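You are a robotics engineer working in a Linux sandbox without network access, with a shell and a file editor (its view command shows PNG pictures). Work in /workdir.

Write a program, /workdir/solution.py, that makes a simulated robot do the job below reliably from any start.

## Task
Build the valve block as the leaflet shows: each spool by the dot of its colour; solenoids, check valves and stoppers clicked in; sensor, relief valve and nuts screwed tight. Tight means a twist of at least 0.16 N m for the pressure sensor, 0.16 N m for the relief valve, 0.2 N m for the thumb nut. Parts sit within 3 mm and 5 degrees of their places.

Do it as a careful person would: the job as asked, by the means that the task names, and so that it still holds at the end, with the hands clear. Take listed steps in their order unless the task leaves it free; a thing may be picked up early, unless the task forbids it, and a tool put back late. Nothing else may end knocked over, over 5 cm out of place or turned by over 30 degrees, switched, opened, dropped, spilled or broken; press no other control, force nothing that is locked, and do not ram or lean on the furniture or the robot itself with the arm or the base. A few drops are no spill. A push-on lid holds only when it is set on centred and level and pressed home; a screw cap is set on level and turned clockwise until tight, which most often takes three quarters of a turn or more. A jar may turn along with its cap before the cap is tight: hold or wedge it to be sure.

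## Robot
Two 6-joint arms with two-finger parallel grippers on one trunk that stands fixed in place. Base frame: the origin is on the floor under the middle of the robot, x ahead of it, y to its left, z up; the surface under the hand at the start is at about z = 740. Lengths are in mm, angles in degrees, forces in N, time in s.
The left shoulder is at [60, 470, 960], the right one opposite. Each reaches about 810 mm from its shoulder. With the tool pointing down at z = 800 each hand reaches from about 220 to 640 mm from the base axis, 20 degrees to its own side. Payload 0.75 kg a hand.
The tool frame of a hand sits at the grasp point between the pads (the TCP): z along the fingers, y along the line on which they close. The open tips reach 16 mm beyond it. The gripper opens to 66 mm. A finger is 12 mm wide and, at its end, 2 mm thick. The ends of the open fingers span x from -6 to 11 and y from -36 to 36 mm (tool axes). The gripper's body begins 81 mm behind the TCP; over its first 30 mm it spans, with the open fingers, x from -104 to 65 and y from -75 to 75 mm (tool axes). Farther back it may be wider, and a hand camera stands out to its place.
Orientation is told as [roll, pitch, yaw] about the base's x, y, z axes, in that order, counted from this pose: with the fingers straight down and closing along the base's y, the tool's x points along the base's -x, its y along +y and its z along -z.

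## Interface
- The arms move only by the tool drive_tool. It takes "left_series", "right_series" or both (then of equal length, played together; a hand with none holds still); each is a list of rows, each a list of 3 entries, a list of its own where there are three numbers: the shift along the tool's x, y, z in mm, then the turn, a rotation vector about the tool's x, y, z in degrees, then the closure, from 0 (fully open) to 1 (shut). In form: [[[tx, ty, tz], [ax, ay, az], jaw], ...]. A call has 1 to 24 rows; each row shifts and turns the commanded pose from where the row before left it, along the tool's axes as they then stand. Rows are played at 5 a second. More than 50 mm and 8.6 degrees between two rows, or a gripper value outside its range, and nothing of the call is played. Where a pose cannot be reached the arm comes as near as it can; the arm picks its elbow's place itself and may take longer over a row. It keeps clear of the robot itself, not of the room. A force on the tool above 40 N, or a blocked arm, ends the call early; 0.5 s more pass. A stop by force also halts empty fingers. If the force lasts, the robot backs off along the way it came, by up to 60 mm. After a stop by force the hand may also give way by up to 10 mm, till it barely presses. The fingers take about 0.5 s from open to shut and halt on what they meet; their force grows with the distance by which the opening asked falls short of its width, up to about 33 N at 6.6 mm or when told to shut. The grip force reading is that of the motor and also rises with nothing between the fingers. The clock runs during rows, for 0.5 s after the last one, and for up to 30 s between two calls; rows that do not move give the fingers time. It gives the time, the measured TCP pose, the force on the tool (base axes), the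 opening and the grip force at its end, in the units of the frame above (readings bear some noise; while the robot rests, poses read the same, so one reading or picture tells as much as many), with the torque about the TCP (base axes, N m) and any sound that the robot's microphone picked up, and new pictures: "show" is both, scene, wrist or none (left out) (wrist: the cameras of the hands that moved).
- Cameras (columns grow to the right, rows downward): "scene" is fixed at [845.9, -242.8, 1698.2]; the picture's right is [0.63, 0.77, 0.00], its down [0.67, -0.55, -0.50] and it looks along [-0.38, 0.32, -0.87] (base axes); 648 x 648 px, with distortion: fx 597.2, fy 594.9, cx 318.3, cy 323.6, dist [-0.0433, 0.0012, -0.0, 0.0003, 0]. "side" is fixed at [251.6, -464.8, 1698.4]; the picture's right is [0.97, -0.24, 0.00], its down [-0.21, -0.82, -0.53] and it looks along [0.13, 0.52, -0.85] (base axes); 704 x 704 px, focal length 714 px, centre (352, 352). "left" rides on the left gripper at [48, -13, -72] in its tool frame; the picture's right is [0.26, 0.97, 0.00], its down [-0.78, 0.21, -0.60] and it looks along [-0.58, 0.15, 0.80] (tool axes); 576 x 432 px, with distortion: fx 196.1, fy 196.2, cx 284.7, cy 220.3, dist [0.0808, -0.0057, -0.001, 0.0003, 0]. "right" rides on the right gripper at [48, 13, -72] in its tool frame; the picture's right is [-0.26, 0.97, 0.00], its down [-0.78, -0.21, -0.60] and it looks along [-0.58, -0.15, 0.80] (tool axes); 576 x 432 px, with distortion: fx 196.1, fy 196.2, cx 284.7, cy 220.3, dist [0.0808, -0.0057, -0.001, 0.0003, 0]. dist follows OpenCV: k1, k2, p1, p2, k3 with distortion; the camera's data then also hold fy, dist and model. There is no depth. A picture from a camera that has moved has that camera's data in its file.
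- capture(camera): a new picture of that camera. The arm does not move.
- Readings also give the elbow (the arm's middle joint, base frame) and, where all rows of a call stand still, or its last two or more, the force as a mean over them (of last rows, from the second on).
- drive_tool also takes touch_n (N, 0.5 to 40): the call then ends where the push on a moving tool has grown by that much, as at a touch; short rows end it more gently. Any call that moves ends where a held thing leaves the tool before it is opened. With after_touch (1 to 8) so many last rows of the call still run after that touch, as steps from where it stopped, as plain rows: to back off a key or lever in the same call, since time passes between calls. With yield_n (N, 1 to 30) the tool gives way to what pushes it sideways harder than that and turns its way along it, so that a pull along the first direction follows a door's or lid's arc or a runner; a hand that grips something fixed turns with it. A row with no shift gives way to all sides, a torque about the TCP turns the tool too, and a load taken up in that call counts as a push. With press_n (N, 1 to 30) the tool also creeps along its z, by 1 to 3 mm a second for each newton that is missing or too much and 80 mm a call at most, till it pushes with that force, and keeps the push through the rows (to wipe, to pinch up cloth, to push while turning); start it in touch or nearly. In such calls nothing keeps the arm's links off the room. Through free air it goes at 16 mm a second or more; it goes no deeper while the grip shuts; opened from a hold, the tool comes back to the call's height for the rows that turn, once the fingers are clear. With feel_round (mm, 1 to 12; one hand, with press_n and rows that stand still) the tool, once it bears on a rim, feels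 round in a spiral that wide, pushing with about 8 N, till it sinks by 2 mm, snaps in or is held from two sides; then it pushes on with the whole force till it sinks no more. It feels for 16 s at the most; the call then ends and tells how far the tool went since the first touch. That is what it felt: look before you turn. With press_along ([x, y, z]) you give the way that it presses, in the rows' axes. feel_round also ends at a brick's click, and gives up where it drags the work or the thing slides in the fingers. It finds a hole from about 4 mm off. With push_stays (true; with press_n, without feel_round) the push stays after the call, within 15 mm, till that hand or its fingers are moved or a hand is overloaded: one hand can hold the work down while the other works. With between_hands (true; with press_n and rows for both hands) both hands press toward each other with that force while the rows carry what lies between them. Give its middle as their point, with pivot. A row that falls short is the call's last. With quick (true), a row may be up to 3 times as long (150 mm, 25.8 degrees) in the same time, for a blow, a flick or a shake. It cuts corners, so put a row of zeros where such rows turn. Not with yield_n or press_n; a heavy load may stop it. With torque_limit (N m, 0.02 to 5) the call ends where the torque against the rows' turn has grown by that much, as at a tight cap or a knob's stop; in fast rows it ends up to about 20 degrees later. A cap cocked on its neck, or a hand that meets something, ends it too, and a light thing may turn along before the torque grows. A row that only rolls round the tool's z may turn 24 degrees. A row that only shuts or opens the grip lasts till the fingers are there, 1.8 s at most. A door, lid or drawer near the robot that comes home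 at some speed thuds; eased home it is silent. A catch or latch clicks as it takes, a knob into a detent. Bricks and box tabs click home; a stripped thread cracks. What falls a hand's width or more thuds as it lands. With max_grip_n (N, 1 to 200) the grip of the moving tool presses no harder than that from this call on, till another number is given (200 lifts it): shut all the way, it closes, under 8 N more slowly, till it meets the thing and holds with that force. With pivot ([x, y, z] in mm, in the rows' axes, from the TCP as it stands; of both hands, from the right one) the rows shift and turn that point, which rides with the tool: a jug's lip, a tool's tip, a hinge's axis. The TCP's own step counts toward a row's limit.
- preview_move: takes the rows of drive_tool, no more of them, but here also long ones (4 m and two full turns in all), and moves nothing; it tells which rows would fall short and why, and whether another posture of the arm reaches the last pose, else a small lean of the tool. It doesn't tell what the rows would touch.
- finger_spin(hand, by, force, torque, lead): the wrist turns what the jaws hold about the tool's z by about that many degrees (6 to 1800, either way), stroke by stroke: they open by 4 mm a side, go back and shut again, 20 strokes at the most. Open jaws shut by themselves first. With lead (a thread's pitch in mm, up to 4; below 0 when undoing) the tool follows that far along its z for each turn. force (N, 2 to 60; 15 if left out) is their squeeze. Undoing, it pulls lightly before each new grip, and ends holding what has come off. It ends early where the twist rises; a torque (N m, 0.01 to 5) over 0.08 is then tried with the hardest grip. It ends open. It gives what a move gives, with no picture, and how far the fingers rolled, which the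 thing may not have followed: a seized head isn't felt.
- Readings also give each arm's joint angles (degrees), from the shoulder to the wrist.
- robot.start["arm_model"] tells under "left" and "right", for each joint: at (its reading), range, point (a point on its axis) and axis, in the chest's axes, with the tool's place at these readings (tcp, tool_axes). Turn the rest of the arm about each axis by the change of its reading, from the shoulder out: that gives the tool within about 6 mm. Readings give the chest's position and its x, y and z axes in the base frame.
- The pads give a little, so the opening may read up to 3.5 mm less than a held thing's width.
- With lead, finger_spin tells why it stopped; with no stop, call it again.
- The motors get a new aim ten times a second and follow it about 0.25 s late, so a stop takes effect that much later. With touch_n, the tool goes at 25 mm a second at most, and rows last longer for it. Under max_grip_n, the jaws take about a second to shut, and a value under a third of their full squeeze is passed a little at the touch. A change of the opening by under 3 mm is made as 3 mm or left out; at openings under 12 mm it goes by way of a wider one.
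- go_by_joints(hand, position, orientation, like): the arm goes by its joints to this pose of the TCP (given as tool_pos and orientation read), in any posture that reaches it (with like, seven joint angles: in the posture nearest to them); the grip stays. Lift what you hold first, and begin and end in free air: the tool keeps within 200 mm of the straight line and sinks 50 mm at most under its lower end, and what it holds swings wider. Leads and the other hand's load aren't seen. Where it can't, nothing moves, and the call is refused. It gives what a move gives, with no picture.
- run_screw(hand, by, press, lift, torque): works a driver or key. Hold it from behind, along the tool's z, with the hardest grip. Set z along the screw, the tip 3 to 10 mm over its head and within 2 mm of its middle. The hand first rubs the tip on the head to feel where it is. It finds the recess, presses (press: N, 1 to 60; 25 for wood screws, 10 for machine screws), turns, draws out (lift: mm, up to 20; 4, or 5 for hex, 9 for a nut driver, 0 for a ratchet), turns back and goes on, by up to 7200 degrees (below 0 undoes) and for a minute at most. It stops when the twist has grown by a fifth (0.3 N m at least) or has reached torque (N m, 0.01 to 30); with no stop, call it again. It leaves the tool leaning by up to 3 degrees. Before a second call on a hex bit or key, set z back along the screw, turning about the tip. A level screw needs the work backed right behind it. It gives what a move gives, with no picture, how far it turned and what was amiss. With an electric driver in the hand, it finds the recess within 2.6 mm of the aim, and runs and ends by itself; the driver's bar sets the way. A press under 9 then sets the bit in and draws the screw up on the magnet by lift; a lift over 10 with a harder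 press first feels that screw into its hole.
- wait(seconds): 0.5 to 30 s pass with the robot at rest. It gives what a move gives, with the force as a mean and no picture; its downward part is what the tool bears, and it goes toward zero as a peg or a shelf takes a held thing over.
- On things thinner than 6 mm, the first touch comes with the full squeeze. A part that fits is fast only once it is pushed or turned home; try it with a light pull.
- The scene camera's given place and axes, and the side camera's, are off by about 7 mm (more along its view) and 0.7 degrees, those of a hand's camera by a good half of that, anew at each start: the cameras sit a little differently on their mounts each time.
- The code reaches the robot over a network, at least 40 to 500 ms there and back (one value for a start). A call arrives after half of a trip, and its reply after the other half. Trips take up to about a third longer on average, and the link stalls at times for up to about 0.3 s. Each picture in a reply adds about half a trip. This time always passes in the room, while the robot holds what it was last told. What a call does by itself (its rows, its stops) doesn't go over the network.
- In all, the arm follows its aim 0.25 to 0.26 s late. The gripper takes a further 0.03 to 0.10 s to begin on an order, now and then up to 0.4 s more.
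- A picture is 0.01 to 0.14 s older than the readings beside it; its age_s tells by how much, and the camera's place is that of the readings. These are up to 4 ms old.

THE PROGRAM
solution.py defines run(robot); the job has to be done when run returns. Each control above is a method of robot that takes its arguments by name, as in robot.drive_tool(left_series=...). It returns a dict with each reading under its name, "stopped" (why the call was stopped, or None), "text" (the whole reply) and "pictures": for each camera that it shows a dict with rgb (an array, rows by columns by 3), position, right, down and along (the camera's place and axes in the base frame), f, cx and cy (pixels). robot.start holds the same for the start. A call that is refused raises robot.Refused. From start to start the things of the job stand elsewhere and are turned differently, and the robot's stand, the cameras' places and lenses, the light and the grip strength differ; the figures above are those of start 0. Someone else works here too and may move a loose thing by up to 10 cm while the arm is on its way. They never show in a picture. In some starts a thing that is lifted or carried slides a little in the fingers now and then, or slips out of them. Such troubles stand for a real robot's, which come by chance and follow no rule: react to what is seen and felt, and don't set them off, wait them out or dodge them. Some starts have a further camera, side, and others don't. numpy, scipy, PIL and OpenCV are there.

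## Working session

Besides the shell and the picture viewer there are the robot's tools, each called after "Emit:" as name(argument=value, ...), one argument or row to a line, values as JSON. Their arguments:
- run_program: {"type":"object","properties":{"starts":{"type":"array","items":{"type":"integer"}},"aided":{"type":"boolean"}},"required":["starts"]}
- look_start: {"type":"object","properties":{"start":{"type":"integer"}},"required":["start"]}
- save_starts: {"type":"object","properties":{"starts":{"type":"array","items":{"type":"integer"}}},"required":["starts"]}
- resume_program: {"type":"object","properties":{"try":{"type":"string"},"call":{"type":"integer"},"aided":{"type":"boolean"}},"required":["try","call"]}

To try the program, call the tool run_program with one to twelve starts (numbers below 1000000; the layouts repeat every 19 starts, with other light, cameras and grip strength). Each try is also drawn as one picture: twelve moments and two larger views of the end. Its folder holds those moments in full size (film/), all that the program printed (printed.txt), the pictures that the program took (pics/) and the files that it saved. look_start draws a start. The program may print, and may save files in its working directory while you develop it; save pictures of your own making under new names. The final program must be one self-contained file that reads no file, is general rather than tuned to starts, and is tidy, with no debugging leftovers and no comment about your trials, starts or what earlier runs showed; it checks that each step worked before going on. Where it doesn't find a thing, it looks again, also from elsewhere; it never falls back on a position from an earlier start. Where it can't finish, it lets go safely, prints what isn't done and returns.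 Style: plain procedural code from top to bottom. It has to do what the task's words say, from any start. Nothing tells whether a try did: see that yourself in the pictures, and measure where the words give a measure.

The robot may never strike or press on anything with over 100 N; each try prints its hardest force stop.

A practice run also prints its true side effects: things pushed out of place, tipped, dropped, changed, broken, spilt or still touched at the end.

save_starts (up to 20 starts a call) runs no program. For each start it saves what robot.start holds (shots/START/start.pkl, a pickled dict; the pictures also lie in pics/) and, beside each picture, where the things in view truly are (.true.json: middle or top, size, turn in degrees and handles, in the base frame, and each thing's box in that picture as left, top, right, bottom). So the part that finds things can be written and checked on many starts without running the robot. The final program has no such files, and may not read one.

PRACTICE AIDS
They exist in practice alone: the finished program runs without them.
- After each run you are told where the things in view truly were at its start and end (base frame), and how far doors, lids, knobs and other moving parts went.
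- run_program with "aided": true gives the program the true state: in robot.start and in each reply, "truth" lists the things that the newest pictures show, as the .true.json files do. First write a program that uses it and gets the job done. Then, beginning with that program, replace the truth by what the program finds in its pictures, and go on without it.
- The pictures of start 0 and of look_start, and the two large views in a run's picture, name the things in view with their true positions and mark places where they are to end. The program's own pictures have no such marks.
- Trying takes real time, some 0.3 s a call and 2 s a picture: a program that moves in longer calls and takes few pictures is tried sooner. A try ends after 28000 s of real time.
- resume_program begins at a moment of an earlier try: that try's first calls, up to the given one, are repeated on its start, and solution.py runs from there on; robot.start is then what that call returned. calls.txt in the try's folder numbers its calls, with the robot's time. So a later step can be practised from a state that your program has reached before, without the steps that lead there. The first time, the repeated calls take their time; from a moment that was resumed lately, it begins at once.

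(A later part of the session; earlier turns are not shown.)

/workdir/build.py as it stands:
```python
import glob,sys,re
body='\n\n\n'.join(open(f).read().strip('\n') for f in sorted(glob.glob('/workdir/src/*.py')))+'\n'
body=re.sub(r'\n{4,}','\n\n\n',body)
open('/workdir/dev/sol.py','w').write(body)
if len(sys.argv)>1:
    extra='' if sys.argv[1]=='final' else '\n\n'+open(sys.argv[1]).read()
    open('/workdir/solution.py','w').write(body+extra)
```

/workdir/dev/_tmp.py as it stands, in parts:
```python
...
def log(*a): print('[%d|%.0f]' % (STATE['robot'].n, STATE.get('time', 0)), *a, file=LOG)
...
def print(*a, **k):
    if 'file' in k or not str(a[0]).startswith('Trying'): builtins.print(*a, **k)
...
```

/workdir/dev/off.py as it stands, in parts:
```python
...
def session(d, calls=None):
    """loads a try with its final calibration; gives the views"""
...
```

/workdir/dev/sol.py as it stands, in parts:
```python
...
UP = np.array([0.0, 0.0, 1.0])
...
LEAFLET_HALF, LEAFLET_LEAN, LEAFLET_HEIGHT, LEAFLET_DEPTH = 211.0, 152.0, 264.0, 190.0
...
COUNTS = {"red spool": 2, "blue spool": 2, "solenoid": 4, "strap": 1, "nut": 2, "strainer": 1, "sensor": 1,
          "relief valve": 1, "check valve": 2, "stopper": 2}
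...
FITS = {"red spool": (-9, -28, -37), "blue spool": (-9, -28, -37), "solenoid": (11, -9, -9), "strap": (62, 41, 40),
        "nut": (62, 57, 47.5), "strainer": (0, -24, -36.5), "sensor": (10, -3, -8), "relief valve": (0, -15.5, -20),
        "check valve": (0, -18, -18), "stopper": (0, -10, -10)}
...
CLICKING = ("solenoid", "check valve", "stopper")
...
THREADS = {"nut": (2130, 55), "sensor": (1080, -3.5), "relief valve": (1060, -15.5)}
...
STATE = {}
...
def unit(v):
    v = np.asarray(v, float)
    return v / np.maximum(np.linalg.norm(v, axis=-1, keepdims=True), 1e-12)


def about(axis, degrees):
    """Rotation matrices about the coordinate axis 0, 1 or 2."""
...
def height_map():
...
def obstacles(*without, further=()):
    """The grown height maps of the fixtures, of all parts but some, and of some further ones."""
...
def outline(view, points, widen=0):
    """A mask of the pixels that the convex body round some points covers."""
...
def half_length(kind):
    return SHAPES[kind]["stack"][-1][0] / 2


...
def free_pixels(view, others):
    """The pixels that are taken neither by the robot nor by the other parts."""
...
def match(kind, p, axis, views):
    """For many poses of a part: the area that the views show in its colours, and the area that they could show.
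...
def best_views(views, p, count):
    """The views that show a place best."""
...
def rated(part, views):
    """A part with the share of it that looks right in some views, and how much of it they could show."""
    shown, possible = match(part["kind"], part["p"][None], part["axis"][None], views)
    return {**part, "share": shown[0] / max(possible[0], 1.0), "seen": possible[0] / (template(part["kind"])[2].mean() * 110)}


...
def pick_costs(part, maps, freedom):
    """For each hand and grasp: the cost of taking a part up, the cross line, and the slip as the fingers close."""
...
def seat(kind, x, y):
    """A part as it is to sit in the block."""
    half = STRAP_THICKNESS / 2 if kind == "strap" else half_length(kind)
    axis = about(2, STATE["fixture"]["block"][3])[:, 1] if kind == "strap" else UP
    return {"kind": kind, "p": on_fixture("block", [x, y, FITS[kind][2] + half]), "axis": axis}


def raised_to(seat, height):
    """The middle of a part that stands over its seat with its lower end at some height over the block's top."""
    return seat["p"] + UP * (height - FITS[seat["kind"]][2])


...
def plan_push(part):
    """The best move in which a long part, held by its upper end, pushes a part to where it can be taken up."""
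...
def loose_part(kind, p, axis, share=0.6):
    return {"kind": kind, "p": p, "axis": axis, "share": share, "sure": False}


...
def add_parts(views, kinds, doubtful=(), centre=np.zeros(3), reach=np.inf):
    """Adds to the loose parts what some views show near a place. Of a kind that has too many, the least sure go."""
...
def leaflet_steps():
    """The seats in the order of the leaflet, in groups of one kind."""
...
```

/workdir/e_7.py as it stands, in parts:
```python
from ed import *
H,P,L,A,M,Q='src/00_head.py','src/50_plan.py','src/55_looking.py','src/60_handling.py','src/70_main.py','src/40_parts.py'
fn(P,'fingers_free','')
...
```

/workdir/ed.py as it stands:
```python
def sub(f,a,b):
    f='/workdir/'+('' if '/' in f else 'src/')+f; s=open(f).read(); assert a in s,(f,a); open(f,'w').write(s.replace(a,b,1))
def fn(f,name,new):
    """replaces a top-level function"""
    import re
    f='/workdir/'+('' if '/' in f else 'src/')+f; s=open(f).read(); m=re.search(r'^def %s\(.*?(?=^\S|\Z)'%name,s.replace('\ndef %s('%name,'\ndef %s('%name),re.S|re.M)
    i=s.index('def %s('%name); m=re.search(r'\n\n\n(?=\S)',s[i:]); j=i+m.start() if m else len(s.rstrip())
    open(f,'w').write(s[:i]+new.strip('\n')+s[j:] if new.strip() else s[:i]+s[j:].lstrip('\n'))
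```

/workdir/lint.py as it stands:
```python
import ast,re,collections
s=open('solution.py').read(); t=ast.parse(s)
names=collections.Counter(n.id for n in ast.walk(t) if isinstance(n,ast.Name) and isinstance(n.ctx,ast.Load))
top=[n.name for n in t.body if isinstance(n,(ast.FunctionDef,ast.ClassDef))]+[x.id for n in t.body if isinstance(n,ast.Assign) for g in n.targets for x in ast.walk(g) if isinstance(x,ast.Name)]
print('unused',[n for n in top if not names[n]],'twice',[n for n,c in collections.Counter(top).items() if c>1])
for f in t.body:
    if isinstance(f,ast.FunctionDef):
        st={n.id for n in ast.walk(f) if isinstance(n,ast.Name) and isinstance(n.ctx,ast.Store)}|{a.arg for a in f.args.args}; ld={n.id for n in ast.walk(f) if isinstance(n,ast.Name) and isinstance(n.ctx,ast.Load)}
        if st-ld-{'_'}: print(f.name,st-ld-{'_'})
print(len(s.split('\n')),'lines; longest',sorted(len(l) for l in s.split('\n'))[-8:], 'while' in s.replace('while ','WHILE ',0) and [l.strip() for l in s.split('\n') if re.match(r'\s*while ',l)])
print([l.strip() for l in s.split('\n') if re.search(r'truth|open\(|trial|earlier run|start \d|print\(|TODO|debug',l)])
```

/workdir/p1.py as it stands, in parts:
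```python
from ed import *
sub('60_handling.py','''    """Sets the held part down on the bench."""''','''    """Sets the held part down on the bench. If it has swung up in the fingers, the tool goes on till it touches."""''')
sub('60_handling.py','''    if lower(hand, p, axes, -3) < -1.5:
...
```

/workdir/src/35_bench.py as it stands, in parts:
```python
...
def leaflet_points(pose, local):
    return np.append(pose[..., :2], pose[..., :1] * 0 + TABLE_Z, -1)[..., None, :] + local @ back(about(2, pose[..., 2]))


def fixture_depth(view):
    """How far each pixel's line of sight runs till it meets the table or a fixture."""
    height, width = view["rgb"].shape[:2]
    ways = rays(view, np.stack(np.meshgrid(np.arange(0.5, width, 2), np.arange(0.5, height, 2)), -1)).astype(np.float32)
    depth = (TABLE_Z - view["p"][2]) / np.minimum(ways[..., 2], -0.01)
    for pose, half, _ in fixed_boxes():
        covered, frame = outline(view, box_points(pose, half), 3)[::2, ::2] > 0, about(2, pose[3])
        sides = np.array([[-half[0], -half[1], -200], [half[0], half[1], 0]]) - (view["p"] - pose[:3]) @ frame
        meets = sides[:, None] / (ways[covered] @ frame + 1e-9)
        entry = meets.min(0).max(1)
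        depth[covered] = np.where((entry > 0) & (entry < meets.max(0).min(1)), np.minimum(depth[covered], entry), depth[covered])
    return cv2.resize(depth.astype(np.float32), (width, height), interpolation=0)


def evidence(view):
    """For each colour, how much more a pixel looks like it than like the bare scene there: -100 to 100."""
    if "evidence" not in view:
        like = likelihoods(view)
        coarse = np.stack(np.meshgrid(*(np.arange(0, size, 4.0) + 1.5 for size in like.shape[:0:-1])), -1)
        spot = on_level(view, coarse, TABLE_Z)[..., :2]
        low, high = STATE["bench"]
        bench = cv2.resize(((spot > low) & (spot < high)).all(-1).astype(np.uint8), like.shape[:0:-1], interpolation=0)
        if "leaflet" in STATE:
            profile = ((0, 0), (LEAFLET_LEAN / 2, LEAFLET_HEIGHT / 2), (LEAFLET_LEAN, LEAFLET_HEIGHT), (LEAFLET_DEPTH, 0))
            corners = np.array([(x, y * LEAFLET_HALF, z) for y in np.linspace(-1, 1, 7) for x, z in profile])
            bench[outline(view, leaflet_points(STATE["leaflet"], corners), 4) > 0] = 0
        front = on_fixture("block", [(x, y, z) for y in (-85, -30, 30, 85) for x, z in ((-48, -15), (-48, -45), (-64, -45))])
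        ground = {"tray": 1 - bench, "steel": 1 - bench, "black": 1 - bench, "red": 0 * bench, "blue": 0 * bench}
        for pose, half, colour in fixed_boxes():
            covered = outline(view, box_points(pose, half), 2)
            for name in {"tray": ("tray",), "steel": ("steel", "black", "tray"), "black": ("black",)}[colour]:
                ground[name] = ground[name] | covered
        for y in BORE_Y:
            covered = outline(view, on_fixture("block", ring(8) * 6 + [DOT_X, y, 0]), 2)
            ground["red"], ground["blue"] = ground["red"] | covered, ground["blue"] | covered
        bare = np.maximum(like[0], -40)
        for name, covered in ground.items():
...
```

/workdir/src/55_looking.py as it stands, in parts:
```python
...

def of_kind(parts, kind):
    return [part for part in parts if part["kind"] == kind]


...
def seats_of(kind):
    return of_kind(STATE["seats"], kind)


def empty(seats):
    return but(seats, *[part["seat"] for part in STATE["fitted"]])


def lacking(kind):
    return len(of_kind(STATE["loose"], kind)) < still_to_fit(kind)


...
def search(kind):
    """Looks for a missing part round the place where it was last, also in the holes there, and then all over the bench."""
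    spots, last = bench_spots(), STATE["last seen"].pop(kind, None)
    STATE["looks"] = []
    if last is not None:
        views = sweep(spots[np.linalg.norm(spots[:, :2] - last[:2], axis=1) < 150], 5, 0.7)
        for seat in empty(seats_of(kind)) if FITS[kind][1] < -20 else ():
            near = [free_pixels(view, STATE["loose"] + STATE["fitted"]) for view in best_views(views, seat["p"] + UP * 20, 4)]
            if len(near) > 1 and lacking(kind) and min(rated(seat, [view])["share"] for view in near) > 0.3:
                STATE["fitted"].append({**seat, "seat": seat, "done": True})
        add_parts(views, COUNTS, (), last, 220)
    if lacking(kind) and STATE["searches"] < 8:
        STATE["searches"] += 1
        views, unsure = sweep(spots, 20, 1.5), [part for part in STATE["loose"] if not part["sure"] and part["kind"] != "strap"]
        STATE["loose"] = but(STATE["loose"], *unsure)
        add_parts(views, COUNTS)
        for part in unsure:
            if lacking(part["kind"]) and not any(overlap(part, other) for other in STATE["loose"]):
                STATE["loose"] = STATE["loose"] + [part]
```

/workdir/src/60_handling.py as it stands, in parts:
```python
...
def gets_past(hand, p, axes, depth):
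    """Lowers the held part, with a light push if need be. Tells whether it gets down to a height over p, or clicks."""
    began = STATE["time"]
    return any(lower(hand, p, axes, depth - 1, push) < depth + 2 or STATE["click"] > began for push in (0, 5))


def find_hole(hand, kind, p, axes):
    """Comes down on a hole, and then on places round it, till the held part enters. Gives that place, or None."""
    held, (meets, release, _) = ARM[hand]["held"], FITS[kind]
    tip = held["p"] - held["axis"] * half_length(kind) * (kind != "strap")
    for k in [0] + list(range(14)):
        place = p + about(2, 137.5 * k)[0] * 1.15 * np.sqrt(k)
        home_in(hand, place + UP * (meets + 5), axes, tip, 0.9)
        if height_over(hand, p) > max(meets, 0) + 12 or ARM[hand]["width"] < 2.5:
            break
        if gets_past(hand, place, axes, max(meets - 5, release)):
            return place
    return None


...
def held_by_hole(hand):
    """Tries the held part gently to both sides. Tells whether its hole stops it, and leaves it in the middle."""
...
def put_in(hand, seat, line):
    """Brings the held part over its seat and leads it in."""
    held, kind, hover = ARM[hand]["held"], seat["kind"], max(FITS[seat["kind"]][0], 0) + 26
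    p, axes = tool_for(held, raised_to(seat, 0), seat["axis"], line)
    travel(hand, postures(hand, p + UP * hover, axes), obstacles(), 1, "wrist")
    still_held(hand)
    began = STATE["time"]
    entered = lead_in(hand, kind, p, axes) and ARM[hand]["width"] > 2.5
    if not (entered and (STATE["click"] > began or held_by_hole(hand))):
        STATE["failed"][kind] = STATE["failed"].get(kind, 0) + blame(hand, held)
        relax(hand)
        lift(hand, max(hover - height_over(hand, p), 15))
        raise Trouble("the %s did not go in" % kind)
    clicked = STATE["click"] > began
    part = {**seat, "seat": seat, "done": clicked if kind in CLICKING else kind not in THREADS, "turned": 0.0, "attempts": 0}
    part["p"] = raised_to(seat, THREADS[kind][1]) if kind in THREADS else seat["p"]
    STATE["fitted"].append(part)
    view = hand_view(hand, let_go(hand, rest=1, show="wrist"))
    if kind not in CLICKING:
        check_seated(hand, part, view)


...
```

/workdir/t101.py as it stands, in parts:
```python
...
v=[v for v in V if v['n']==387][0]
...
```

```bash
cd /workdir && cp -r src bak/src_h && cat > e_tmp.py <<'EOF'
from ed import *
sub('60_handling.py','''        if gets_past(hand, place, axes, max(meets - 5, release)):
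            return place
''','''        if gets_past(hand, place, axes, max(meets - 5, release)) or kind == "nut" and held_by_hole(hand):
            return place
''')
sub('60_handling.py','''    clicked = STATE["click"] > began
    part = {**seat, "seat": seat, "done": clicked if kind in CLICKING else kind not in THREADS, "turned": 0.0, "attempts": 0}
    part["p"] = raised_to(seat, THREADS[kind][1]) if kind in THREADS else seat["p"]
    STATE["fitted"].append(part)
''','''    part = set_in(seat, STATE["click"] > began)
    STATE["fitted"].append(part)
''')
sub('55_looking.py','''def of_kind(parts, kind):
''','''def set_in(seat, clicked=False):
    """A part as it stands in its seat before it is screwed down or pressed home."""
    kind = seat["kind"]
    return {**seat, "p": raised_to(seat, THREADS[kind][1]) if kind in THREADS else seat["p"], "seat": seat,
            "done": clicked if kind in CLICKING else kind not in THREADS, "turned": 0.0, "attempts": 0}


def of_kind(parts, kind):
''')
sub('55_looking.py','''        for seat in empty(seats_of(kind)) if FITS[kind][1] < -20 else ():
            near = [free_pixels(view, STATE["loose"] + STATE["fitted"]) for view in best_views(views, seat["p"] + UP * 20, 4)]
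            if len(near) > 1 and lacking(kind) and min(rated(seat, [view])["share"] for view in near) > 0.3:
                STATE["fitted"].append({**seat, "seat": seat, "done": True})
''','''        for part in map(set_in, empty(seats_of(kind)) if FITS[kind][1] < -20 or kind == "nut" else ()):
            in_front = [other for other in STATE["loose"] + STATE["fitted"] if other["p"][2] > part["p"][2] - half_length(kind)]
            near = [free_pixels(view, in_front) for view in best_views(views, part["p"] + UP * (half_length(kind) - 4), 4)]
            if len(near) > 1 and lacking(kind) and min(rated(part, [view])["share"] for view in near) > 0.3:
                STATE["fitted"].append(part)
''')
sub('35_bench.py','''            profile = ((0, 0), (LEAFLET_LEAN / 2, LEAFLET_HEIGHT / 2), (LEAFLET_LEAN, LEAFLET_HEIGHT), (LEAFLET_DEPTH, 0))
            corners = np.array([(x, y * LEAFLET_HALF, z) for y in np.linspace(-1, 1, 7) for x, z in profile])
            bench[outline(view, leaflet_points(STATE["leaflet"], corners), 4) > 0] = 0
''','''            bench[leaflet_pixels(view, 0.1) > 0] = 0
''')
sub('35_bench.py','''        ground = {"tray": 1 - bench, "steel": 1 - bench, "black": 1 - bench, "red": 0 * bench, "blue": 0 * bench}
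''','''        light = 1 - bench | leaflet_pixels(view, 0) if "leaflet" in STATE else 1 - bench
        ground = {"tray": light, "steel": light, "black": 1 - bench, "red": 0 * bench, "blue": 0 * bench}
''')
sub('35_bench.py','''def fixture_depth(view):
''','''def leaflet_pixels(view, lowest):
    """The pixels that the leaflet's stand covers from some share of its height up."""
    profile = [(h * LEAFLET_LEAN, h * LEAFLET_HEIGHT) for h in (lowest, 0.5, 1)] + [(LEAFLET_DEPTH, lowest * LEAFLET_HEIGHT)]
    corners = np.array([(x, y * LEAFLET_HALF, z) for y in np.linspace(-1, 1, 7) for x, z in profile])
    return outline(view, leaflet_points(STATE["leaflet"], corners), 4)


def fixture_depth(view):
''')
EOF
python3 e_tmp.py && rm e_tmp.py && python3 build.py && grep -n 'def outline' -A14 src/*.py && python3 t101.py && cat > t103.py <<'EOF'
import sys; sys.path.insert(0,'dev')
from off import *
d='runs/034_start203'
V,L=session(d,list(range(391,396)))
STATE['seats']=sum(leaflet_steps(),[]); N=V[0]['note']; kind='nut'
for part in map(set_in,seats_of('nut')):
    in_front = [other for other in N["loose"] + N["fitted"] if other["p"][2] > part["p"][2] - half_length(kind) and np.linalg.norm(other['p']-part['p'])>20]
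    near = [free_pixels(view, in_front) for view in best_views(V, part["p"] + UP * (half_length(kind) - 4), 4)]
    print(part['p'],[(v['n'],round(rated(part,[v])['share'],2),round(rated(part,[v])['seen'],2)) for v in near])
EOF
python3 t103.py; grep -l 'add_parts(.*COUNTS' t*.py
```

```text
src/30_fixtures.py:28:def outline(view, points, widen=0):
src/30_fixtures.py-29-    """A mask of the pixels that the convex body round some points covers."""
src/30_fixtures.py-30-    mask = np.zeros(view["rgb"].shape[:2], np.uint8)
src/30_fixtures.py-31-    c = (points - view["p"]) @ view["axes"]
src/30_fixtures.py-32-    uv = pixels(view, c[c[:, 2] > 0.3 * np.linalg.norm(c, axis=1)])
src/30_fixtures.py-33-    if len(uv) > 2:
src/30_fixtures.py-34-        hull = cv2.convexHull(uv.round().astype(np.int32))
src/30_fixtures.py-35-        cv2.fillConvexPoly(mask, hull, 1)
src/30_fixtures.py-36-        if widen:
src/30_fixtures.py-37-            cv2.polylines(mask, [hull], True, 1, 2 * widen)
src/30_fixtures.py-38-    return mask
src/30_fixtures.py-39-
src/30_fixtures.py-40-
src/30_fixtures.py-41-def hidden_pixels(view):
src/30_fixtures.py-42-    """The pixels that show the robot itself."""
[ 685.19 -153.93   -9.25] [ 443.57 -200.13  796.16   -0.33]
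[]
[699.93   6.36 752.  ] [-11.22 160.57]
381 []
382 []
383 []
384 []
386 []
387 []
388 []
392 [(np.float64(3.45), array([695., -16., 758.]))]
394 [(np.float64(3.09), array([696., -19., 758.]))]
[386, 384, 381, 382]
[678.76   9.63 752.46] [ 0.99  0.15 -0.  ] -0.31428376027952176 0.6651903471858205
[693.3   -1.03 752.49] [-0.17  0.99  0.  ] -0.08045522247543153 0.63645560116986
[696.2   -4.28 756.42] [-0.39  0.91 -0.14] 0.0010559896846481342 0.6531481185732411
[690.43  -0.49 757.83] [-0.6   0.79  0.15] -0.017804514137999 0.6098364082164536
[692.38  -0.51 764.03] [-0.76  0.65 -0.07] -0.0017376978245108611 0.6814697320785589
[702.86   7.35 752.37] [-0.25 -0.97  0.  ] 0.12507349726118433 0.6285145399677653
[702.81   7.45 752.45] [-0.23 -0.97  0.  ] 0.12376918593121579 0.6188582132691902
[700.36   8.36 752.52] [-0.11 -0.99  0.  ] 0.06793254386209656 0.6405315906274035
[ 466.3  -104.41  863.9 ] [(393, np.float64(0.55), np.float64(1.05)), (394, np.float64(0.58), np.float64(1.0)), (391, np.float64(0.61), np.float64(0.69))]
[ 465.16 -296.4   863.9 ] []
t52.py
t56.py
t59.py
t70.py
```

View /workdir/v/a.png

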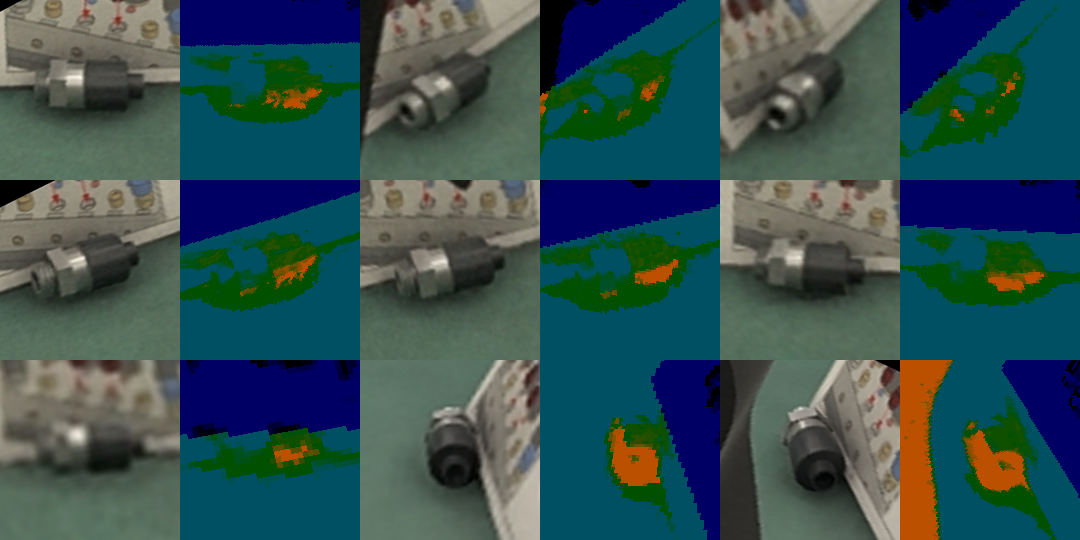

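```bash
cd /workdir && cat > e_tmp.py <<'EOF'
from ed import *
sub('35_bench.py','''        light = 1 - bench | leaflet_pixels(view, 0) if "leaflet" in STATE else 1 - bench
        ground = {"tray": light, "steel": light, "black": 1 - bench, "red": 0 * bench, "blue": 0 * bench}
''','''        card = leaflet_pixels(view, 0) if "leaflet" in STATE else 0
        ground = {"tray": (1 - bench) | card, "steel": 1 - bench, "black": 1 - bench, "red": 0 * bench, "blue": 0 * bench}
''')
EOF
python3 e_tmp.py && rm e_tmp.py && python3 build.py && cat >> t101.py <<'EOF'
STATE['seats']=sum(leaflet_steps(),[]); STATE['loose']=V[0]['note']['loose']; STATE['fitted']=[dict(f,seat=f) for f in V[0]['note']['fitted']]
add_parts(V,COUNTS); print([(q['kind'],q['p'],q['axis'],q['share']) for q in STATE['loose']])
part=loose_part('sensor',np.array([701,5,752.5]),unit(np.array([-.17,-1,0]))); STATE['loose']=[q for q in STATE['loose'] if q['kind']!='sensor']+[part]
print([pick_costs(part,obstacles(part),f)[0].min() for f in (1,2,3)], plan_push(part)['cost'])
for dy in (-100,-200,-300):
    p=np.append(STATE['leaflet'][:2]+about(2,STATE['leaflet'][2])[:2,:2]@[-9,160+dy],752.5); part['p']=p
    print(p,[pick_costs(part,obstacles(part),f)[0].min() for f in (1,2,3)], plan_push(part)['cost'])
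EOF
python3 t101.py; cat t70.py
```

```text
[ 685.19 -153.93   -9.25] [ 443.57 -200.13  796.16   -0.33]
[]
[699.93   6.36 752.  ] [-11.22 160.57]
381 []
382 []
383 []
384 []
386 []
387 []
388 []
392 [(np.float64(3.45), array([695., -16., 758.]))]
394 [(np.float64(3.09), array([696., -19., 758.]))]
[386, 384, 381, 382]
[683.81   1.44 754.32] [0.95 0.27 0.17] -0.11888054221701515 0.7797679508345294
[692.66  -0.6  752.45] [-0.13  0.99  0.  ] 0.00577465919120132 0.7126712659275843
[691.91  -2.74 753.76] [-0.39  0.91  0.15] 0.08157769634209666 0.687438628892797
[693.98   3.96 757.41] [-0.42  0.89  0.16] 0.029503541791270946 0.7232664836106932
[690.36   0.83 765.14] [-0.86  0.49 -0.14] 0.07342170119230002 0.7748581103920599
[698.15   4.24 755.83] [-0.56 -0.81  0.16] 0.20727646745398504 0.7935339151606597
[702.72   7.56 752.47] [-0.22 -0.97  0.  ] 0.292027402096055 0.7567380356346783
[699.93   7.64 752.38] [-0.07 -1.   -0.  ] 0.19469312100867966 0.7447233584974058
[('relief valve', array([ 454.55, -380.86,  771.9 ]), array([ 0., -0.,  1.]), np.float64(0.6205388659997839)), ('stopper', array([ 349.79, -454.91,  750.68]), array([ 0.01, -1.  ,  0.  ]), np.float64(0.5207637148220354)), ('stopper', array([ 272.37, -443.17,  750.6 ]), array([0., 0., 1.]), np.float64(0.5333114063938955)), ('check valve', array([ 283.94, -348.25,  748.95]), array([0.  , 0.99, 0.13]), np.float64(0.5500918506552211)), ('check valve', array([ 263.67, -509.38,  748.89]), array([-0.93,  0.36, -0.  ]), np.float64(0.5554823469270801)), ('sensor', array([702.71,   7.49, 752.45]), array([-0.23, -0.97,  0.  ]), np.float64(0.29825166248262874))]
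[np.float64(inf), np.float64(inf), np.float64(inf)] inf
[685.95 -93.26 752.5 ] [np.float64(inf), np.float64(inf), np.float64(inf)] inf
[ 669.88 -191.96  752.5 ] [np.float64(inf), np.float64(10.962839126586914), np.float64(10.962839126586914)] inf
[ 653.81 -290.66  752.5 ] [np.float64(inf), np.float64(6.925229549407959), np.float64(6.925229549407959)] inf
import sys,re; sys.path.insert(0,'dev')
from off import *
import sol
d=sys.argv[1]; n=max(int(re.match(r'\[(\d+)',l).group(1)) for l in open(d+'/log.txt') if ' rss ' in l and 'END' not in l)
f=d+'/found.pkl'; V,L=session(d,[] if os.path.exists(f) else range(1,n+1)); STATE['loose']=[]; STATE['fitted']=[]; STATE['heights']=height_map()
if not os.path.exists(f):
    V=[v for v in V if any(x["camera"]==v["camera"] for x in STATE["sightings"])]
    add_parts(V,['strap'])
    for v in V: v.pop('evidence',None)
    add_parts(V,COUNTS); pickle.dump(STATE['loose'],open(f,'wb'))
STATE['loose']=[dict(q,sure=True) for q in pickle.load(open(f,'rb'))]
part=min(STATE['loose'],key=lambda p:np.linalg.norm(p['p'][:2]-[617,-9])); print(part['kind'],part['p'],part['axis'])
ax=unit(part['axis']*[1,1,0]); pe=cross(UP,ax); maps=obstacles(part)
hull = np.maximum(hull_points(part)[::3], [0, -np.inf, TABLE_Z + 5])
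for name,w in () and (('+ax',ax),('-ax',-ax),('+pe',pe),('-pe',-pe)):
    row=[]
    for l in range(10,130,12):
        q={**part,'p':part['p']+w*l}
        row.append('%d:%s%.0f/%.0f'%(l,'' if clearance(maps,hull+w*l)>=0 else 'X',pick_costs(q,maps,2)[0].min(),pick_costs(q,maps,3)[0].min()))
    print(name,w.round(2),' '.join(row))
for g in push_goals(part): print(round(g[0],1),g[1].round(2),g[2])
t=time.time(); m=plan_push(part); print(time.time()-t,{k:(v if k not in('part','pushed') else v['kind']) for k,v in m.items()})
```

```bash
cd /workdir && cat > t104.py <<'EOF'
import sys,re; sys.path.insert(0,'dev')
from off import *
from multiprocessing import Pool
def job(d):
    txt=open(d+'/log.txt').read().split('\n')
    n=max(int(re.match(r'\[(\d+)',l).group(1)) for l in txt if ' rss ' in l and 'END' not in l)
    old=[(m.group(1),np.array(m.group(2,3,4),float),float(m.group(5))) for l in txt for m in [re.match(r'\[%d\|\d+\] +loose <(\D+) (-?\d+),(-?\d+),(\d+) .*sh(\S+)>'%n,l)] if m]
    V,L=session(d,range(1,n+1)); STATE['loose']=[]; STATE['fitted']=[]; STATE['heights']=height_map()
    V=[v for v in V if any(x["camera"]==v["camera"] for x in STATE["sightings"])]
    t=time.time(); add_parts(V,['strap']); add_parts(V,COUNTS)
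    new=STATE['loose']
    return d,len(old),len(new),round(time.time()-t),[(k,p,s) for k,p,s in old if not any(q['kind']==k and np.linalg.norm(q['p']-p)<8 for q in new)],[(q['kind'],q['p'].round(),round(q['share'],2)) for q in new if not any(q['kind']==k and np.linalg.norm(q['p']-p)<8 for k,p,s in old)]
for r in Pool(2).imap(job,sorted(glob.glob('runs/034_*')+glob.glob('runs/033_start9[5-9]')+glob.glob('runs/033_start8*')+glob.glob('runs/033_start94'))): print(*r,flush=True)
EOF
timeout 570 python3 t104.py
```

```text
runs/033_start88 18 18 9 [] []
runs/033_start89 18 18 8 [] []
runs/033_start94 18 18 9 [] []
runs/033_start95 18 18 8 [] []
runs/033_start96 18 18 8 [] []
runs/033_start97 18 18 7 [] []
runs/033_start98 18 18 7 [] []
runs/033_start99 18 18 8 [] []
runs/034_start194 18 18 7 [] []
runs/034_start195 17 17 9 [] []
runs/034_start197 18 18 7 [] []
runs/034_start199 18 18 8 [] []
runs/034_start200 18 18 8 [] []
runs/034_start203 18 18 8 [] []
runs/034_start204 18 18 8 [] []
runs/034_start205 18 18 8 [] []
runs/034_start206 18 18 8 [] []
runs/034_start222 18 18 8 [] []
runs/034_start224 18 18 10 [] []
runs/034_start226 18 18 8 [] []
```

```bash
cd /workdir && cat > t105.py <<'EOF'
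import sys,re; sys.path.insert(0,'dev')
from off import *
from multiprocessing import Pool
def job(a):
    d,lo,hi=a
    V,L=session(d,range(lo,hi)); N=V[0]['note']; STATE['loose']=[]; STATE['fitted']=N['fitted']
    STATE['counts']={k:n+(k!='strap') for k,n in COUNTS.items()}
    add_parts(V,COUNTS)
    lf=STATE['leaflet']
    return d,len(V),[(q['kind'],q['p'].round(),round(q['share'],2),round(((q['p'][:2]-lf[:2])@about(2,lf[2])[:2,:2])[0])) for q in STATE['loose'] if q['share']<0.48]
for r in Pool(2).imap(job,[('runs/034_start204',712,732),('runs/034_start204',732,752),('runs/034_start204',752,772),('runs/034_start203',396,412),('runs/034_start203',412,432),('runs/034_start203',432,452),('runs/034_start222',399,417),('runs/034_start222',417,437)]): print(*r,flush=True)
EOF
timeout 570 python3 t105.py
```

```text
runs/034_start204 19 []
runs/034_start204 19 []
runs/034_start204 17 [('check valve', array([ 841., -536.,  748.]), np.float64(0.28), 314)]
runs/034_start203 15 [('check valve', array([ 548., -123.,  749.]), np.float64(0.35), -140)]
runs/034_start203 19 []
runs/034_start203 19 []
runs/034_start222 17 [('sensor', array([703.,   7., 754.]), np.float64(0.22), -8)]
runs/034_start222 17 [('sensor', array([702.,   8., 753.]), np.float64(0.36), -9)]
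```

```bash
cd /workdir && n=$(grep -n 'relief valve did not go in' runs/034_start205/log.txt | head -1 | cut -d: -f1); sed -n "$((n-75)),$((n+40))p" runs/034_start205/log.txt | cut -c1-170 | awk 'NR<42 || NR>68'; python3 t95.py 'relief valve' | tail -14
```

```text
[432|1125]   . l 11 -27.9,90.4,36.0 m 0.4,0.7,0.0 F 1,0,0 T-0.25 w24.6 stopped in row 4 (left hand): the torque grew by the amount asked; the commanded pose is n    nt
[433|1126]   . l 0 -27.8,90.2,36.0 m 0.5,0.5,0.0 F 0,0,1 T-0.06 w24.2     nt
[434|1127]   . l 2 -27.3,89.7,36.4 m 0.5,-0.5,0.4 F 2,-1,-0 T-0.04 w31.2     nt
[435|1129]   . l 7 -29.1,91.1,79.5 m -1.7,1.3,-1.9 F -0,1,-1 T0.00 w31.2    PIC nt
[435|1129]   TURNED sensor 1080.0 True
[435|1129]  = do_step True 
[435|1129] do_step [<relief valve 425,-89,806 t0 y0>]
[435|1129]  best_move [<relief valve 601,-284,752 t84 y8 sh0.50>] [<relief valve 425,-89,806 t0 y0>]
[435|1129]   = best_move <right relief valve 601,-284,752 b-98 cost 0/14 -> table 396,-474,754> 
[435|1129]  look_before <right relief valve 601,-284,752 b-98 cost 0/14 -> table 396,-474,754>
[436|1131]   . r 0 -154.5,-561.6,221.6 m -1.2,-0.8,-1.3 F 0,-1,0 T0.00 w31.5     
[437|1135]   . l 13 -153.3,559.4,225.8 m 0.0,0.2,2.9 F 2,0,1 T0.05 w31.2     
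[438|1139]   . r 15 142.6,-355.4,-13.5 m 1.3,2.1,0.9 F -4,0,1 T0.05 w66.0    PIC 
[439|1144]   . r 19 171.0,-282.1,8.4 m 0.8,-0.5,-0.2 F -5,-2,0 T0.01 w66.0    PIC 
[439|1144]   review [2] <relief valve 601,-284,752 t84 y8 sh0.50>
[439|1144]    measure <relief valve 600,-286,752 t85 y7 sh0.55 sn1.01> 2 nt
[439|1144]   = look_before True 
[439|1144]  take_up <right relief valve 600,-286,752 b-98 cost 0/14 -> table 396,-474,754>
[440|1147]   . r 6 170.1,-285.2,-19.1 m 0.1,-0.8,0.2 F -0,-1,1 T0.01 w46.0     
[441|1148]   . r 5 170.1,-285.2,-35.4 m 0.2,-0.8,1.0 F 0,-1,1 T-0.04 w46.0     
[442|1149]   . r 1 168.6,-285.6,-38.2 m -1.3,-1.2,-0.8 F -3,-1,1 T0.05 w46.0     
[443|1151]   . r 3 169.3,-285.3,-37.8 m -0.6,-0.9,-0.4 F -4,-0,2 T0.02 w25.5     
[444|1153]   . r 6 168.9,-285.3,3.6 m -0.3,-0.4,-3.7 F -1,0,-2 T0.00 w25.5     nt
[444|1153]  put_down right <relief valve 396,-474,754 t90 y0> 0.0,1.0,-0.0
[445|1155]   . r 8 -36.5,-474.9,5.0 m -1.6,0.1,-1.5 F 2,0,-2 T0.00 w25.5    PIC nt
[446|1157]   . r 4 -36.6,-474.5,-32.2 m -1.7,0.6,-0.6 F -1,-0,-0 T-0.02 w25.5     nt
[447|1158]   . r 4 -36.3,-474.8,-38.6 m -1.3,0.3,2.9 F -6,0,14 T-0.03 w25.5     nt
[448|1159]   . r 1 -35.9,-474.9,-38.4 m 0.4,-0.1,0.2 F -0,-1,3 T0.00 w25.5     nt
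[449|1160]   . r 2 -35.3,-475.0,-38.4 m 1.0,-0.2,0.2 F 1,-1,-0 T0.02 w34.5     nt
[450|1162]   . r 6 -35.9,-476.6,4.9 m -0.6,-1.6,-1.6 F -1,0,-1 T0.02 w34.5     
[450|1162]  best_move [<relief valve 396,-474,754 t90 y0 sh0.60>] [<relief valve 425,-89,806 t0 y0>]
[450|1162]   = best_move <right relief valve 396,-474,754 b-45 cost 0/4 -> seat 425,-89,806> 
[450|1162]  look_before <right relief valve 396,-474,754 b-45 cost 0/4 -> seat 425,-89,806>
[451|1164]   . r 0 -35.7,-477.0,5.1 m -0.5,-1.9,-1.5 F -0,0,0 T0.01 w34.5     
[452|1166]   . r 7 -35.7,-507.9,25.2 m 0.7,0.4,-0.1 F -3,1,1 T-0.04 w66.0    PIC 
[453|1169]   . r 11 -29.5,-475.7,2.7 m -0.2,-0.7,-0.4 F -3,-0,1 T-0.01 w66.0    PIC 
[453|1169]   review [2] <relief valve 396,-474,754 t90 y0 sh0.60>
[453|1169]    measure <relief valve 392,-474,753 t88 y-2 sh0.61 sn1.05> 2 nt
[453|1169]   = look_before True 
[453|1169]  take_up <right relief valve 392,-474,753 b-45 cost 0/4 -> seat 425,-89,806>
[454|1172]   . r 6 -34.0,-476.3,-24.0 m -0.7,-0.6,0.4 F -3,1,1 T-0.03 w46.0     
[476|1213]    . r 1 -31.6,-85.5,42.2 m -0.7,0.3,-0.3 F -0,-2,-1 T0.02 w25.5     nt
[477|1215]    . r 3 -30.7,-84.0,42.7 m -3.3,-2.8,0.5 F -7,-9,4 T-0.01 w25.5     nt
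[478|1216]    . r 3 -34.3,-87.0,43.8 m 1.6,2.7,1.7 F 4,6,-1 T0.07 w25.5     nt
[479|1217]    . r 1 -31.7,-85.8,42.4 m 0.5,0.2,0.2 F -2,-3,0 T0.00 w25.5     nt
[479|1217]    = held_by_hole False 
[480|1218]   . r 1 -31.7,-85.4,41.9 m -0.1,0.4,-0.5 F 1,1,-0 T0.03 w25.5     nt
[481|1220]   . r 6 -32.8,-86.2,80.5 m -1.2,-1.0,-2.6 F 0,0,-2 T-0.05 w25.5     nt
[481|1220]   TROUBLE the relief valve did not go in
[481|1220]  put_down right <relief valve 368,-194,769 t0 y0> -0.0,-1.0,0.0
[482|1226]   . r 24 -65.1,-178.8,61.4 m 17.5,16.2,16.4 F 4,2,-2 T-0.03 w25.5     nt
[483|1229]   . r 12 -81.0,-195.3,45.1 m 1.6,-0.3,0.0 F 1,0,-0 T0.02 w25.5    PIC nt
[484|1231]   . r 4 -81.7,-197.2,6.2 m 0.9,-2.2,-0.8 F -4,-2,0 T0.02 w25.5     nt
[485|1232]   . r 4 -81.5,-196.2,1.6 m 1.2,-1.4,4.5 F -4,-3,7 T-0.02 w25.5     nt
[486|1233]   . r 1 -81.4,-196.2,1.5 m 0.0,-0.0,-0.1 F -1,-1,-0 T0.02 w25.5     nt
[487|1235]   . r 2 -81.2,-196.0,1.7 m 0.3,0.2,0.2 F -2,-1,0 T-0.01 w34.5     nt
[488|1236]   . r 6 -81.0,-194.7,46.4 m 0.1,1.3,-0.3 F 0,-0,-1 T0.01 w34.5     
[488|1236]  best_move [<relief valve 368,-194,769 t0 y0 sh0.60>] [<relief valve 425,-89,806 t0 y0>]
[488|1236]   = best_move <right relief valve 368,-194,769 b0 cost 0/1 -> seat 425,-89,806> 
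[488|1236]  look_before <right relief valve 368,-194,769 b0 cost 0/1 -> seat 425,-89,806>
[489|1238]   . r 0 -81.2,-194.8,46.9 m -0.1,1.2,0.2 F -2,-1,-0 T0.05 w34.5     
[490|1244]   . r 24 -19.1,-217.4,9.8 m -2.7,2.3,7.1 F -4,-2,-0 T0.02 w66.0     
[491|1245]   . r 4 -15.7,-220.2,3.1 m 0.7,-0.5,0.4 F -4,-2,0 T0.04 w66.0    PIC 
[492|1249]   . r 13 -83.6,-191.3,42.8 m -1.1,1.3,-1.1 F 2,2,-1 T-0.05 w66.0    PIC 
[492|1249]   review [2] <relief valve 368,-194,769 t0 y0 sh0.60>
[492|1249]    measure <relief valve 366,-196,769 t0 y0 sh0.65 sn0.98> 2 nt
[492|1249]   = look_before True 
[492|1249]  take_up <right relief valve 366,-196,769 b0 cost 0/1 -> seat 425,-89,806>
[493|1252]   . r 6 -85.2,-194.1,15.8 m -0.4,0.2,-0.2 F -0,0,0 T0.06 w46.0     
[494|1253]   . r 5 -84.7,-193.5,-0.1 m 0.1,0.8,0.9 F 1,0,1 T-0.01 w46.0     
[495|1254]   . r 1 -85.8,-194.4,-2.4 m -1.1,-0.3,-0.6 F -1,-1,0 T-0.03 w46.0     
[496|1256]   . r 3 -85.8,-194.5,-2.6 m -1.1,-0.3,-0.8 F -1,-1,-1 T-0.01 w25.5     
[497|1258]   . r 6 -86.0,-195.3,39.4 m -0.1,-0.9,-3.1 F -1,-0,-2 T-0.04 w25.5     nt
[497|1258]  put_in right <relief valve 425,-89,806 t0 y0> -0.4,0.9,0.0
[498|1260]   . r 5 -27.8,-89.2,79.2 m -2.3,-0.2,-1.2 F -3,-4,-1 T0.06 w25.5    PIC nt
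[498|1260]   lead_in right relief valve 427.8,-88.2,851.5
[498|1260]    find_hole right relief valve 427.8,-88.2,851.5
[499|1262]     . r 6 -26.8,-87.9,57.9 m -1.3,1.1,-1.5 F 1,1,-1 T-0.01 w25.5     nt
[500|1264]     . r 7 -24.6,-89.3,60.0 m 0.9,-0.3,0.6 F 0,0,0 T0.00 w25.5     nt
[501|1265]     . r 4 -25.2,-89.4,50.0 m 0.3,-0.4,1.6 F 1,1,-1 T-0.07 w25.5     nt
[501|1265]     = find_hole 427.8,-88.2,851.5 
[502|1267]    . r 3 -25.4,-89.8,40.0 m 0.1,-0.8,1.6 F -0,0,1 T-0.04 w25.5     nt
[502|1267]    = lead_in True 
[502|1267]   held_by_hole right
[503|1268]    . r 1 -25.1,-90.4,39.2 m 0.3,-0.6,-0.8 F 1,1,-1 T0.01 w25.5     nt
[504|1269]    . r 3 -24.7,-88.2,39.2 m 2.8,-3.3,0.0 F -2,-3,-1 T0.01 w25.5     nt
[505|1270]    . r 3 -25.5,-91.2,38.1 m -2.7,4.7,-1.2 F 3,6,-3 T-0.02 w25.5     nt
[506|1271]    . r 1 -25.4,-90.1,39.5 m -0.1,-0.3,0.2 F -3,-4,-1 T0.02 w25.5     nt
[506|1271]    = held_by_hole True 
upright 47 Counter({0: 45, 12: 1, 6: 1}) b [(0, 21), (-7, 15), (-30, 5), (-15, 4), (-60, 1), (7, 1)]
    (-7, 12, 47, '027_start51', [' the relief valve is not in it'], [-0.3], array([-3.5,  2. ,  0. ]))
    (7, 6, 29, '033_start89', [' the relief valve did not go i'], [-0.2], array([-0.7, -2.7,  0. ]))
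lying 34 Counter({0: 24, 1: 4, 2: 4, 7: 1, 4: 1}) b [(-45, 17), (60, 7), (-60, 4), (53, 3), (-53, 2), (45, 1)]
    (60, 1, 11, '027_start52', [' the relief valve is not in it'], [0.1], array([-0.9, -0.8,  0. ]))
    (-60, 2, 14, '027_start55', [], [-0.3], array([0.1, 1.6, 0. ]))
    (-53, 2, 11, '027_start74', [' the relief valve is not in it'], [-0.1], array([0.1, 1.6, 0. ]))
    (60, 1, 13, '028_start52', [], [4.6], array([-0.9, -0.8,  0. ]))
    (-45, 2, 14, '028_start74', [], [0.2], array([0.2, 1.7, 0. ]))
    (-45, 7, 33, '029_start112', [], [-0.5], array([-1.4,  2.7,  0. ]))
    (-60, 1, 9, '033_start207', [], [2.9], array([-0.8, -0.7,  0. ]))
    (-60, 4, 26, '033_start91', [' the relief valve is not in it'], [2.7], array([-2.3,  0.4,  0. ]))
    (-45, 1, 11, '034_start204', [], [0.2], array([-0.9, -0.8,  0. ]))
    (-45, 2, 16, '034_start205', [' the relief valve did not go i'], [0.6], array([0.1, 1.6, 0. ]))
```

```bash
cd /workdir && python3 build.py final && python3 lint.py; wc -l solution.py; head -40 solution.py
```

```text
unused ['run'] twice []
2602 lines; longest [137, 137, 137, 139, 139, 139, 140, 140] []
['print("The %s is tight after %.0f degrees." % (kind, part["turned"]))', 'print("Trying again:", trouble)', 'print("Trying again:", trouble)', 'print("Trying again:", trouble)', 'print("Nothing is fitted:", trouble)', 'print("Not done: " + ", ".join(seat["kind"] for seat in left) if left else "The valve block is built.")']
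2601 solution.py
"""Builds the valve block."""
from itertools import product

import cv2
import numpy as np
from scipy import ndimage
from scipy.spatial.transform import Rotation

cv2.setNumThreads(1)

# ---------------------------------------------------------------- the robot

UP = np.array([0.0, 0.0, 1.0])
SIDE = {"left": 1, "right": -1}
UPPER_ARM = np.array([59.55, 0.0, 300.0])
FOREARM = 300.0
FULL_STRETCH = 605.36  # from the shoulder to the wrist
HAND_LENGTH = 200.0
FLANGE = np.array([[0.0, 0, 1], [0, 1, 0], [-1, 0, 0]])
TOOL_DOWN = np.diag([-1.0, 1, -1])
JOINT_LOW = np.array([-100.0, -70, 16, -125, 8, -168])
JOINT_HIGH = np.array([100.0, 69.3, 165, 125, 122, 168])
# Degrees by which each joint sags for each metre of lever of the elbow, the wrist and the hand, and by which friction holds it back.
SAG = np.array([[0, 0, 0], [0.97, 2.01, 1.0], [0, 2.09, 0.15], [0, 0, 2.5], [0, 0, 1.75], [0, 0, 0]])
FRICTION = np.array([0.32, 0.15, 0.41, 0.18, 0.15, 0.29])
SAG_FRICTION = np.array([0, 0.48, 0, 0, 0, 0])
COMPLIANCE = np.array([0.29, 0.27, 0.29, 0.57, 0.57, 2.5])  # degrees per N m
STAND_FRONT, STAND_TOP, SHOULDER_RADIUS = 180.0, 850.0, 122.0
FARTHEST = 790.0  # from a shoulder to a part that may still be got at
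GRIP_POINT = np.array([3.0, 0.0, 9.0])
FINGERTIP = np.array([3.75, 0.0, 16.0])
FULL_OPENING = 66.0
MOUNT_PLACE = {"left": np.array([48.4, -12.9, -71.8]), "right": np.array([48.4, 12.9, -72.2])}
MOUNT_AXES = {hand: np.array([[0.2562 * s, -0.7759, -0.5766], [0.9666, 0.2053 * s, 0.1532 * s], [0.0, -0.5965, 0.8026]])
              for hand, s in SIDE.items()}
RAIL_IN_PICTURE = 0.86  # below this share of its height, a hand's picture shows the gripper's rail
# A finger's cross sections along the tool's z: z, least x, greatest x, thickness.
FINGER = np.array([[-75, -30, 28, 28], [-50, -28, 28, 26], [-25, -17.5, 20.5, 20], [0, -7, 13, 9], [16, -1, 8.5, 2]], float)
# Boxes of the gripper's body in the tool frame; the second is the camera of the right hand.
BODY = (((-24, -75, -111), (24, 75, -81)), ((36, -4, -111), (65, 30, -81)), ((-104, -20, -142), (-30, 20, -95)),
```

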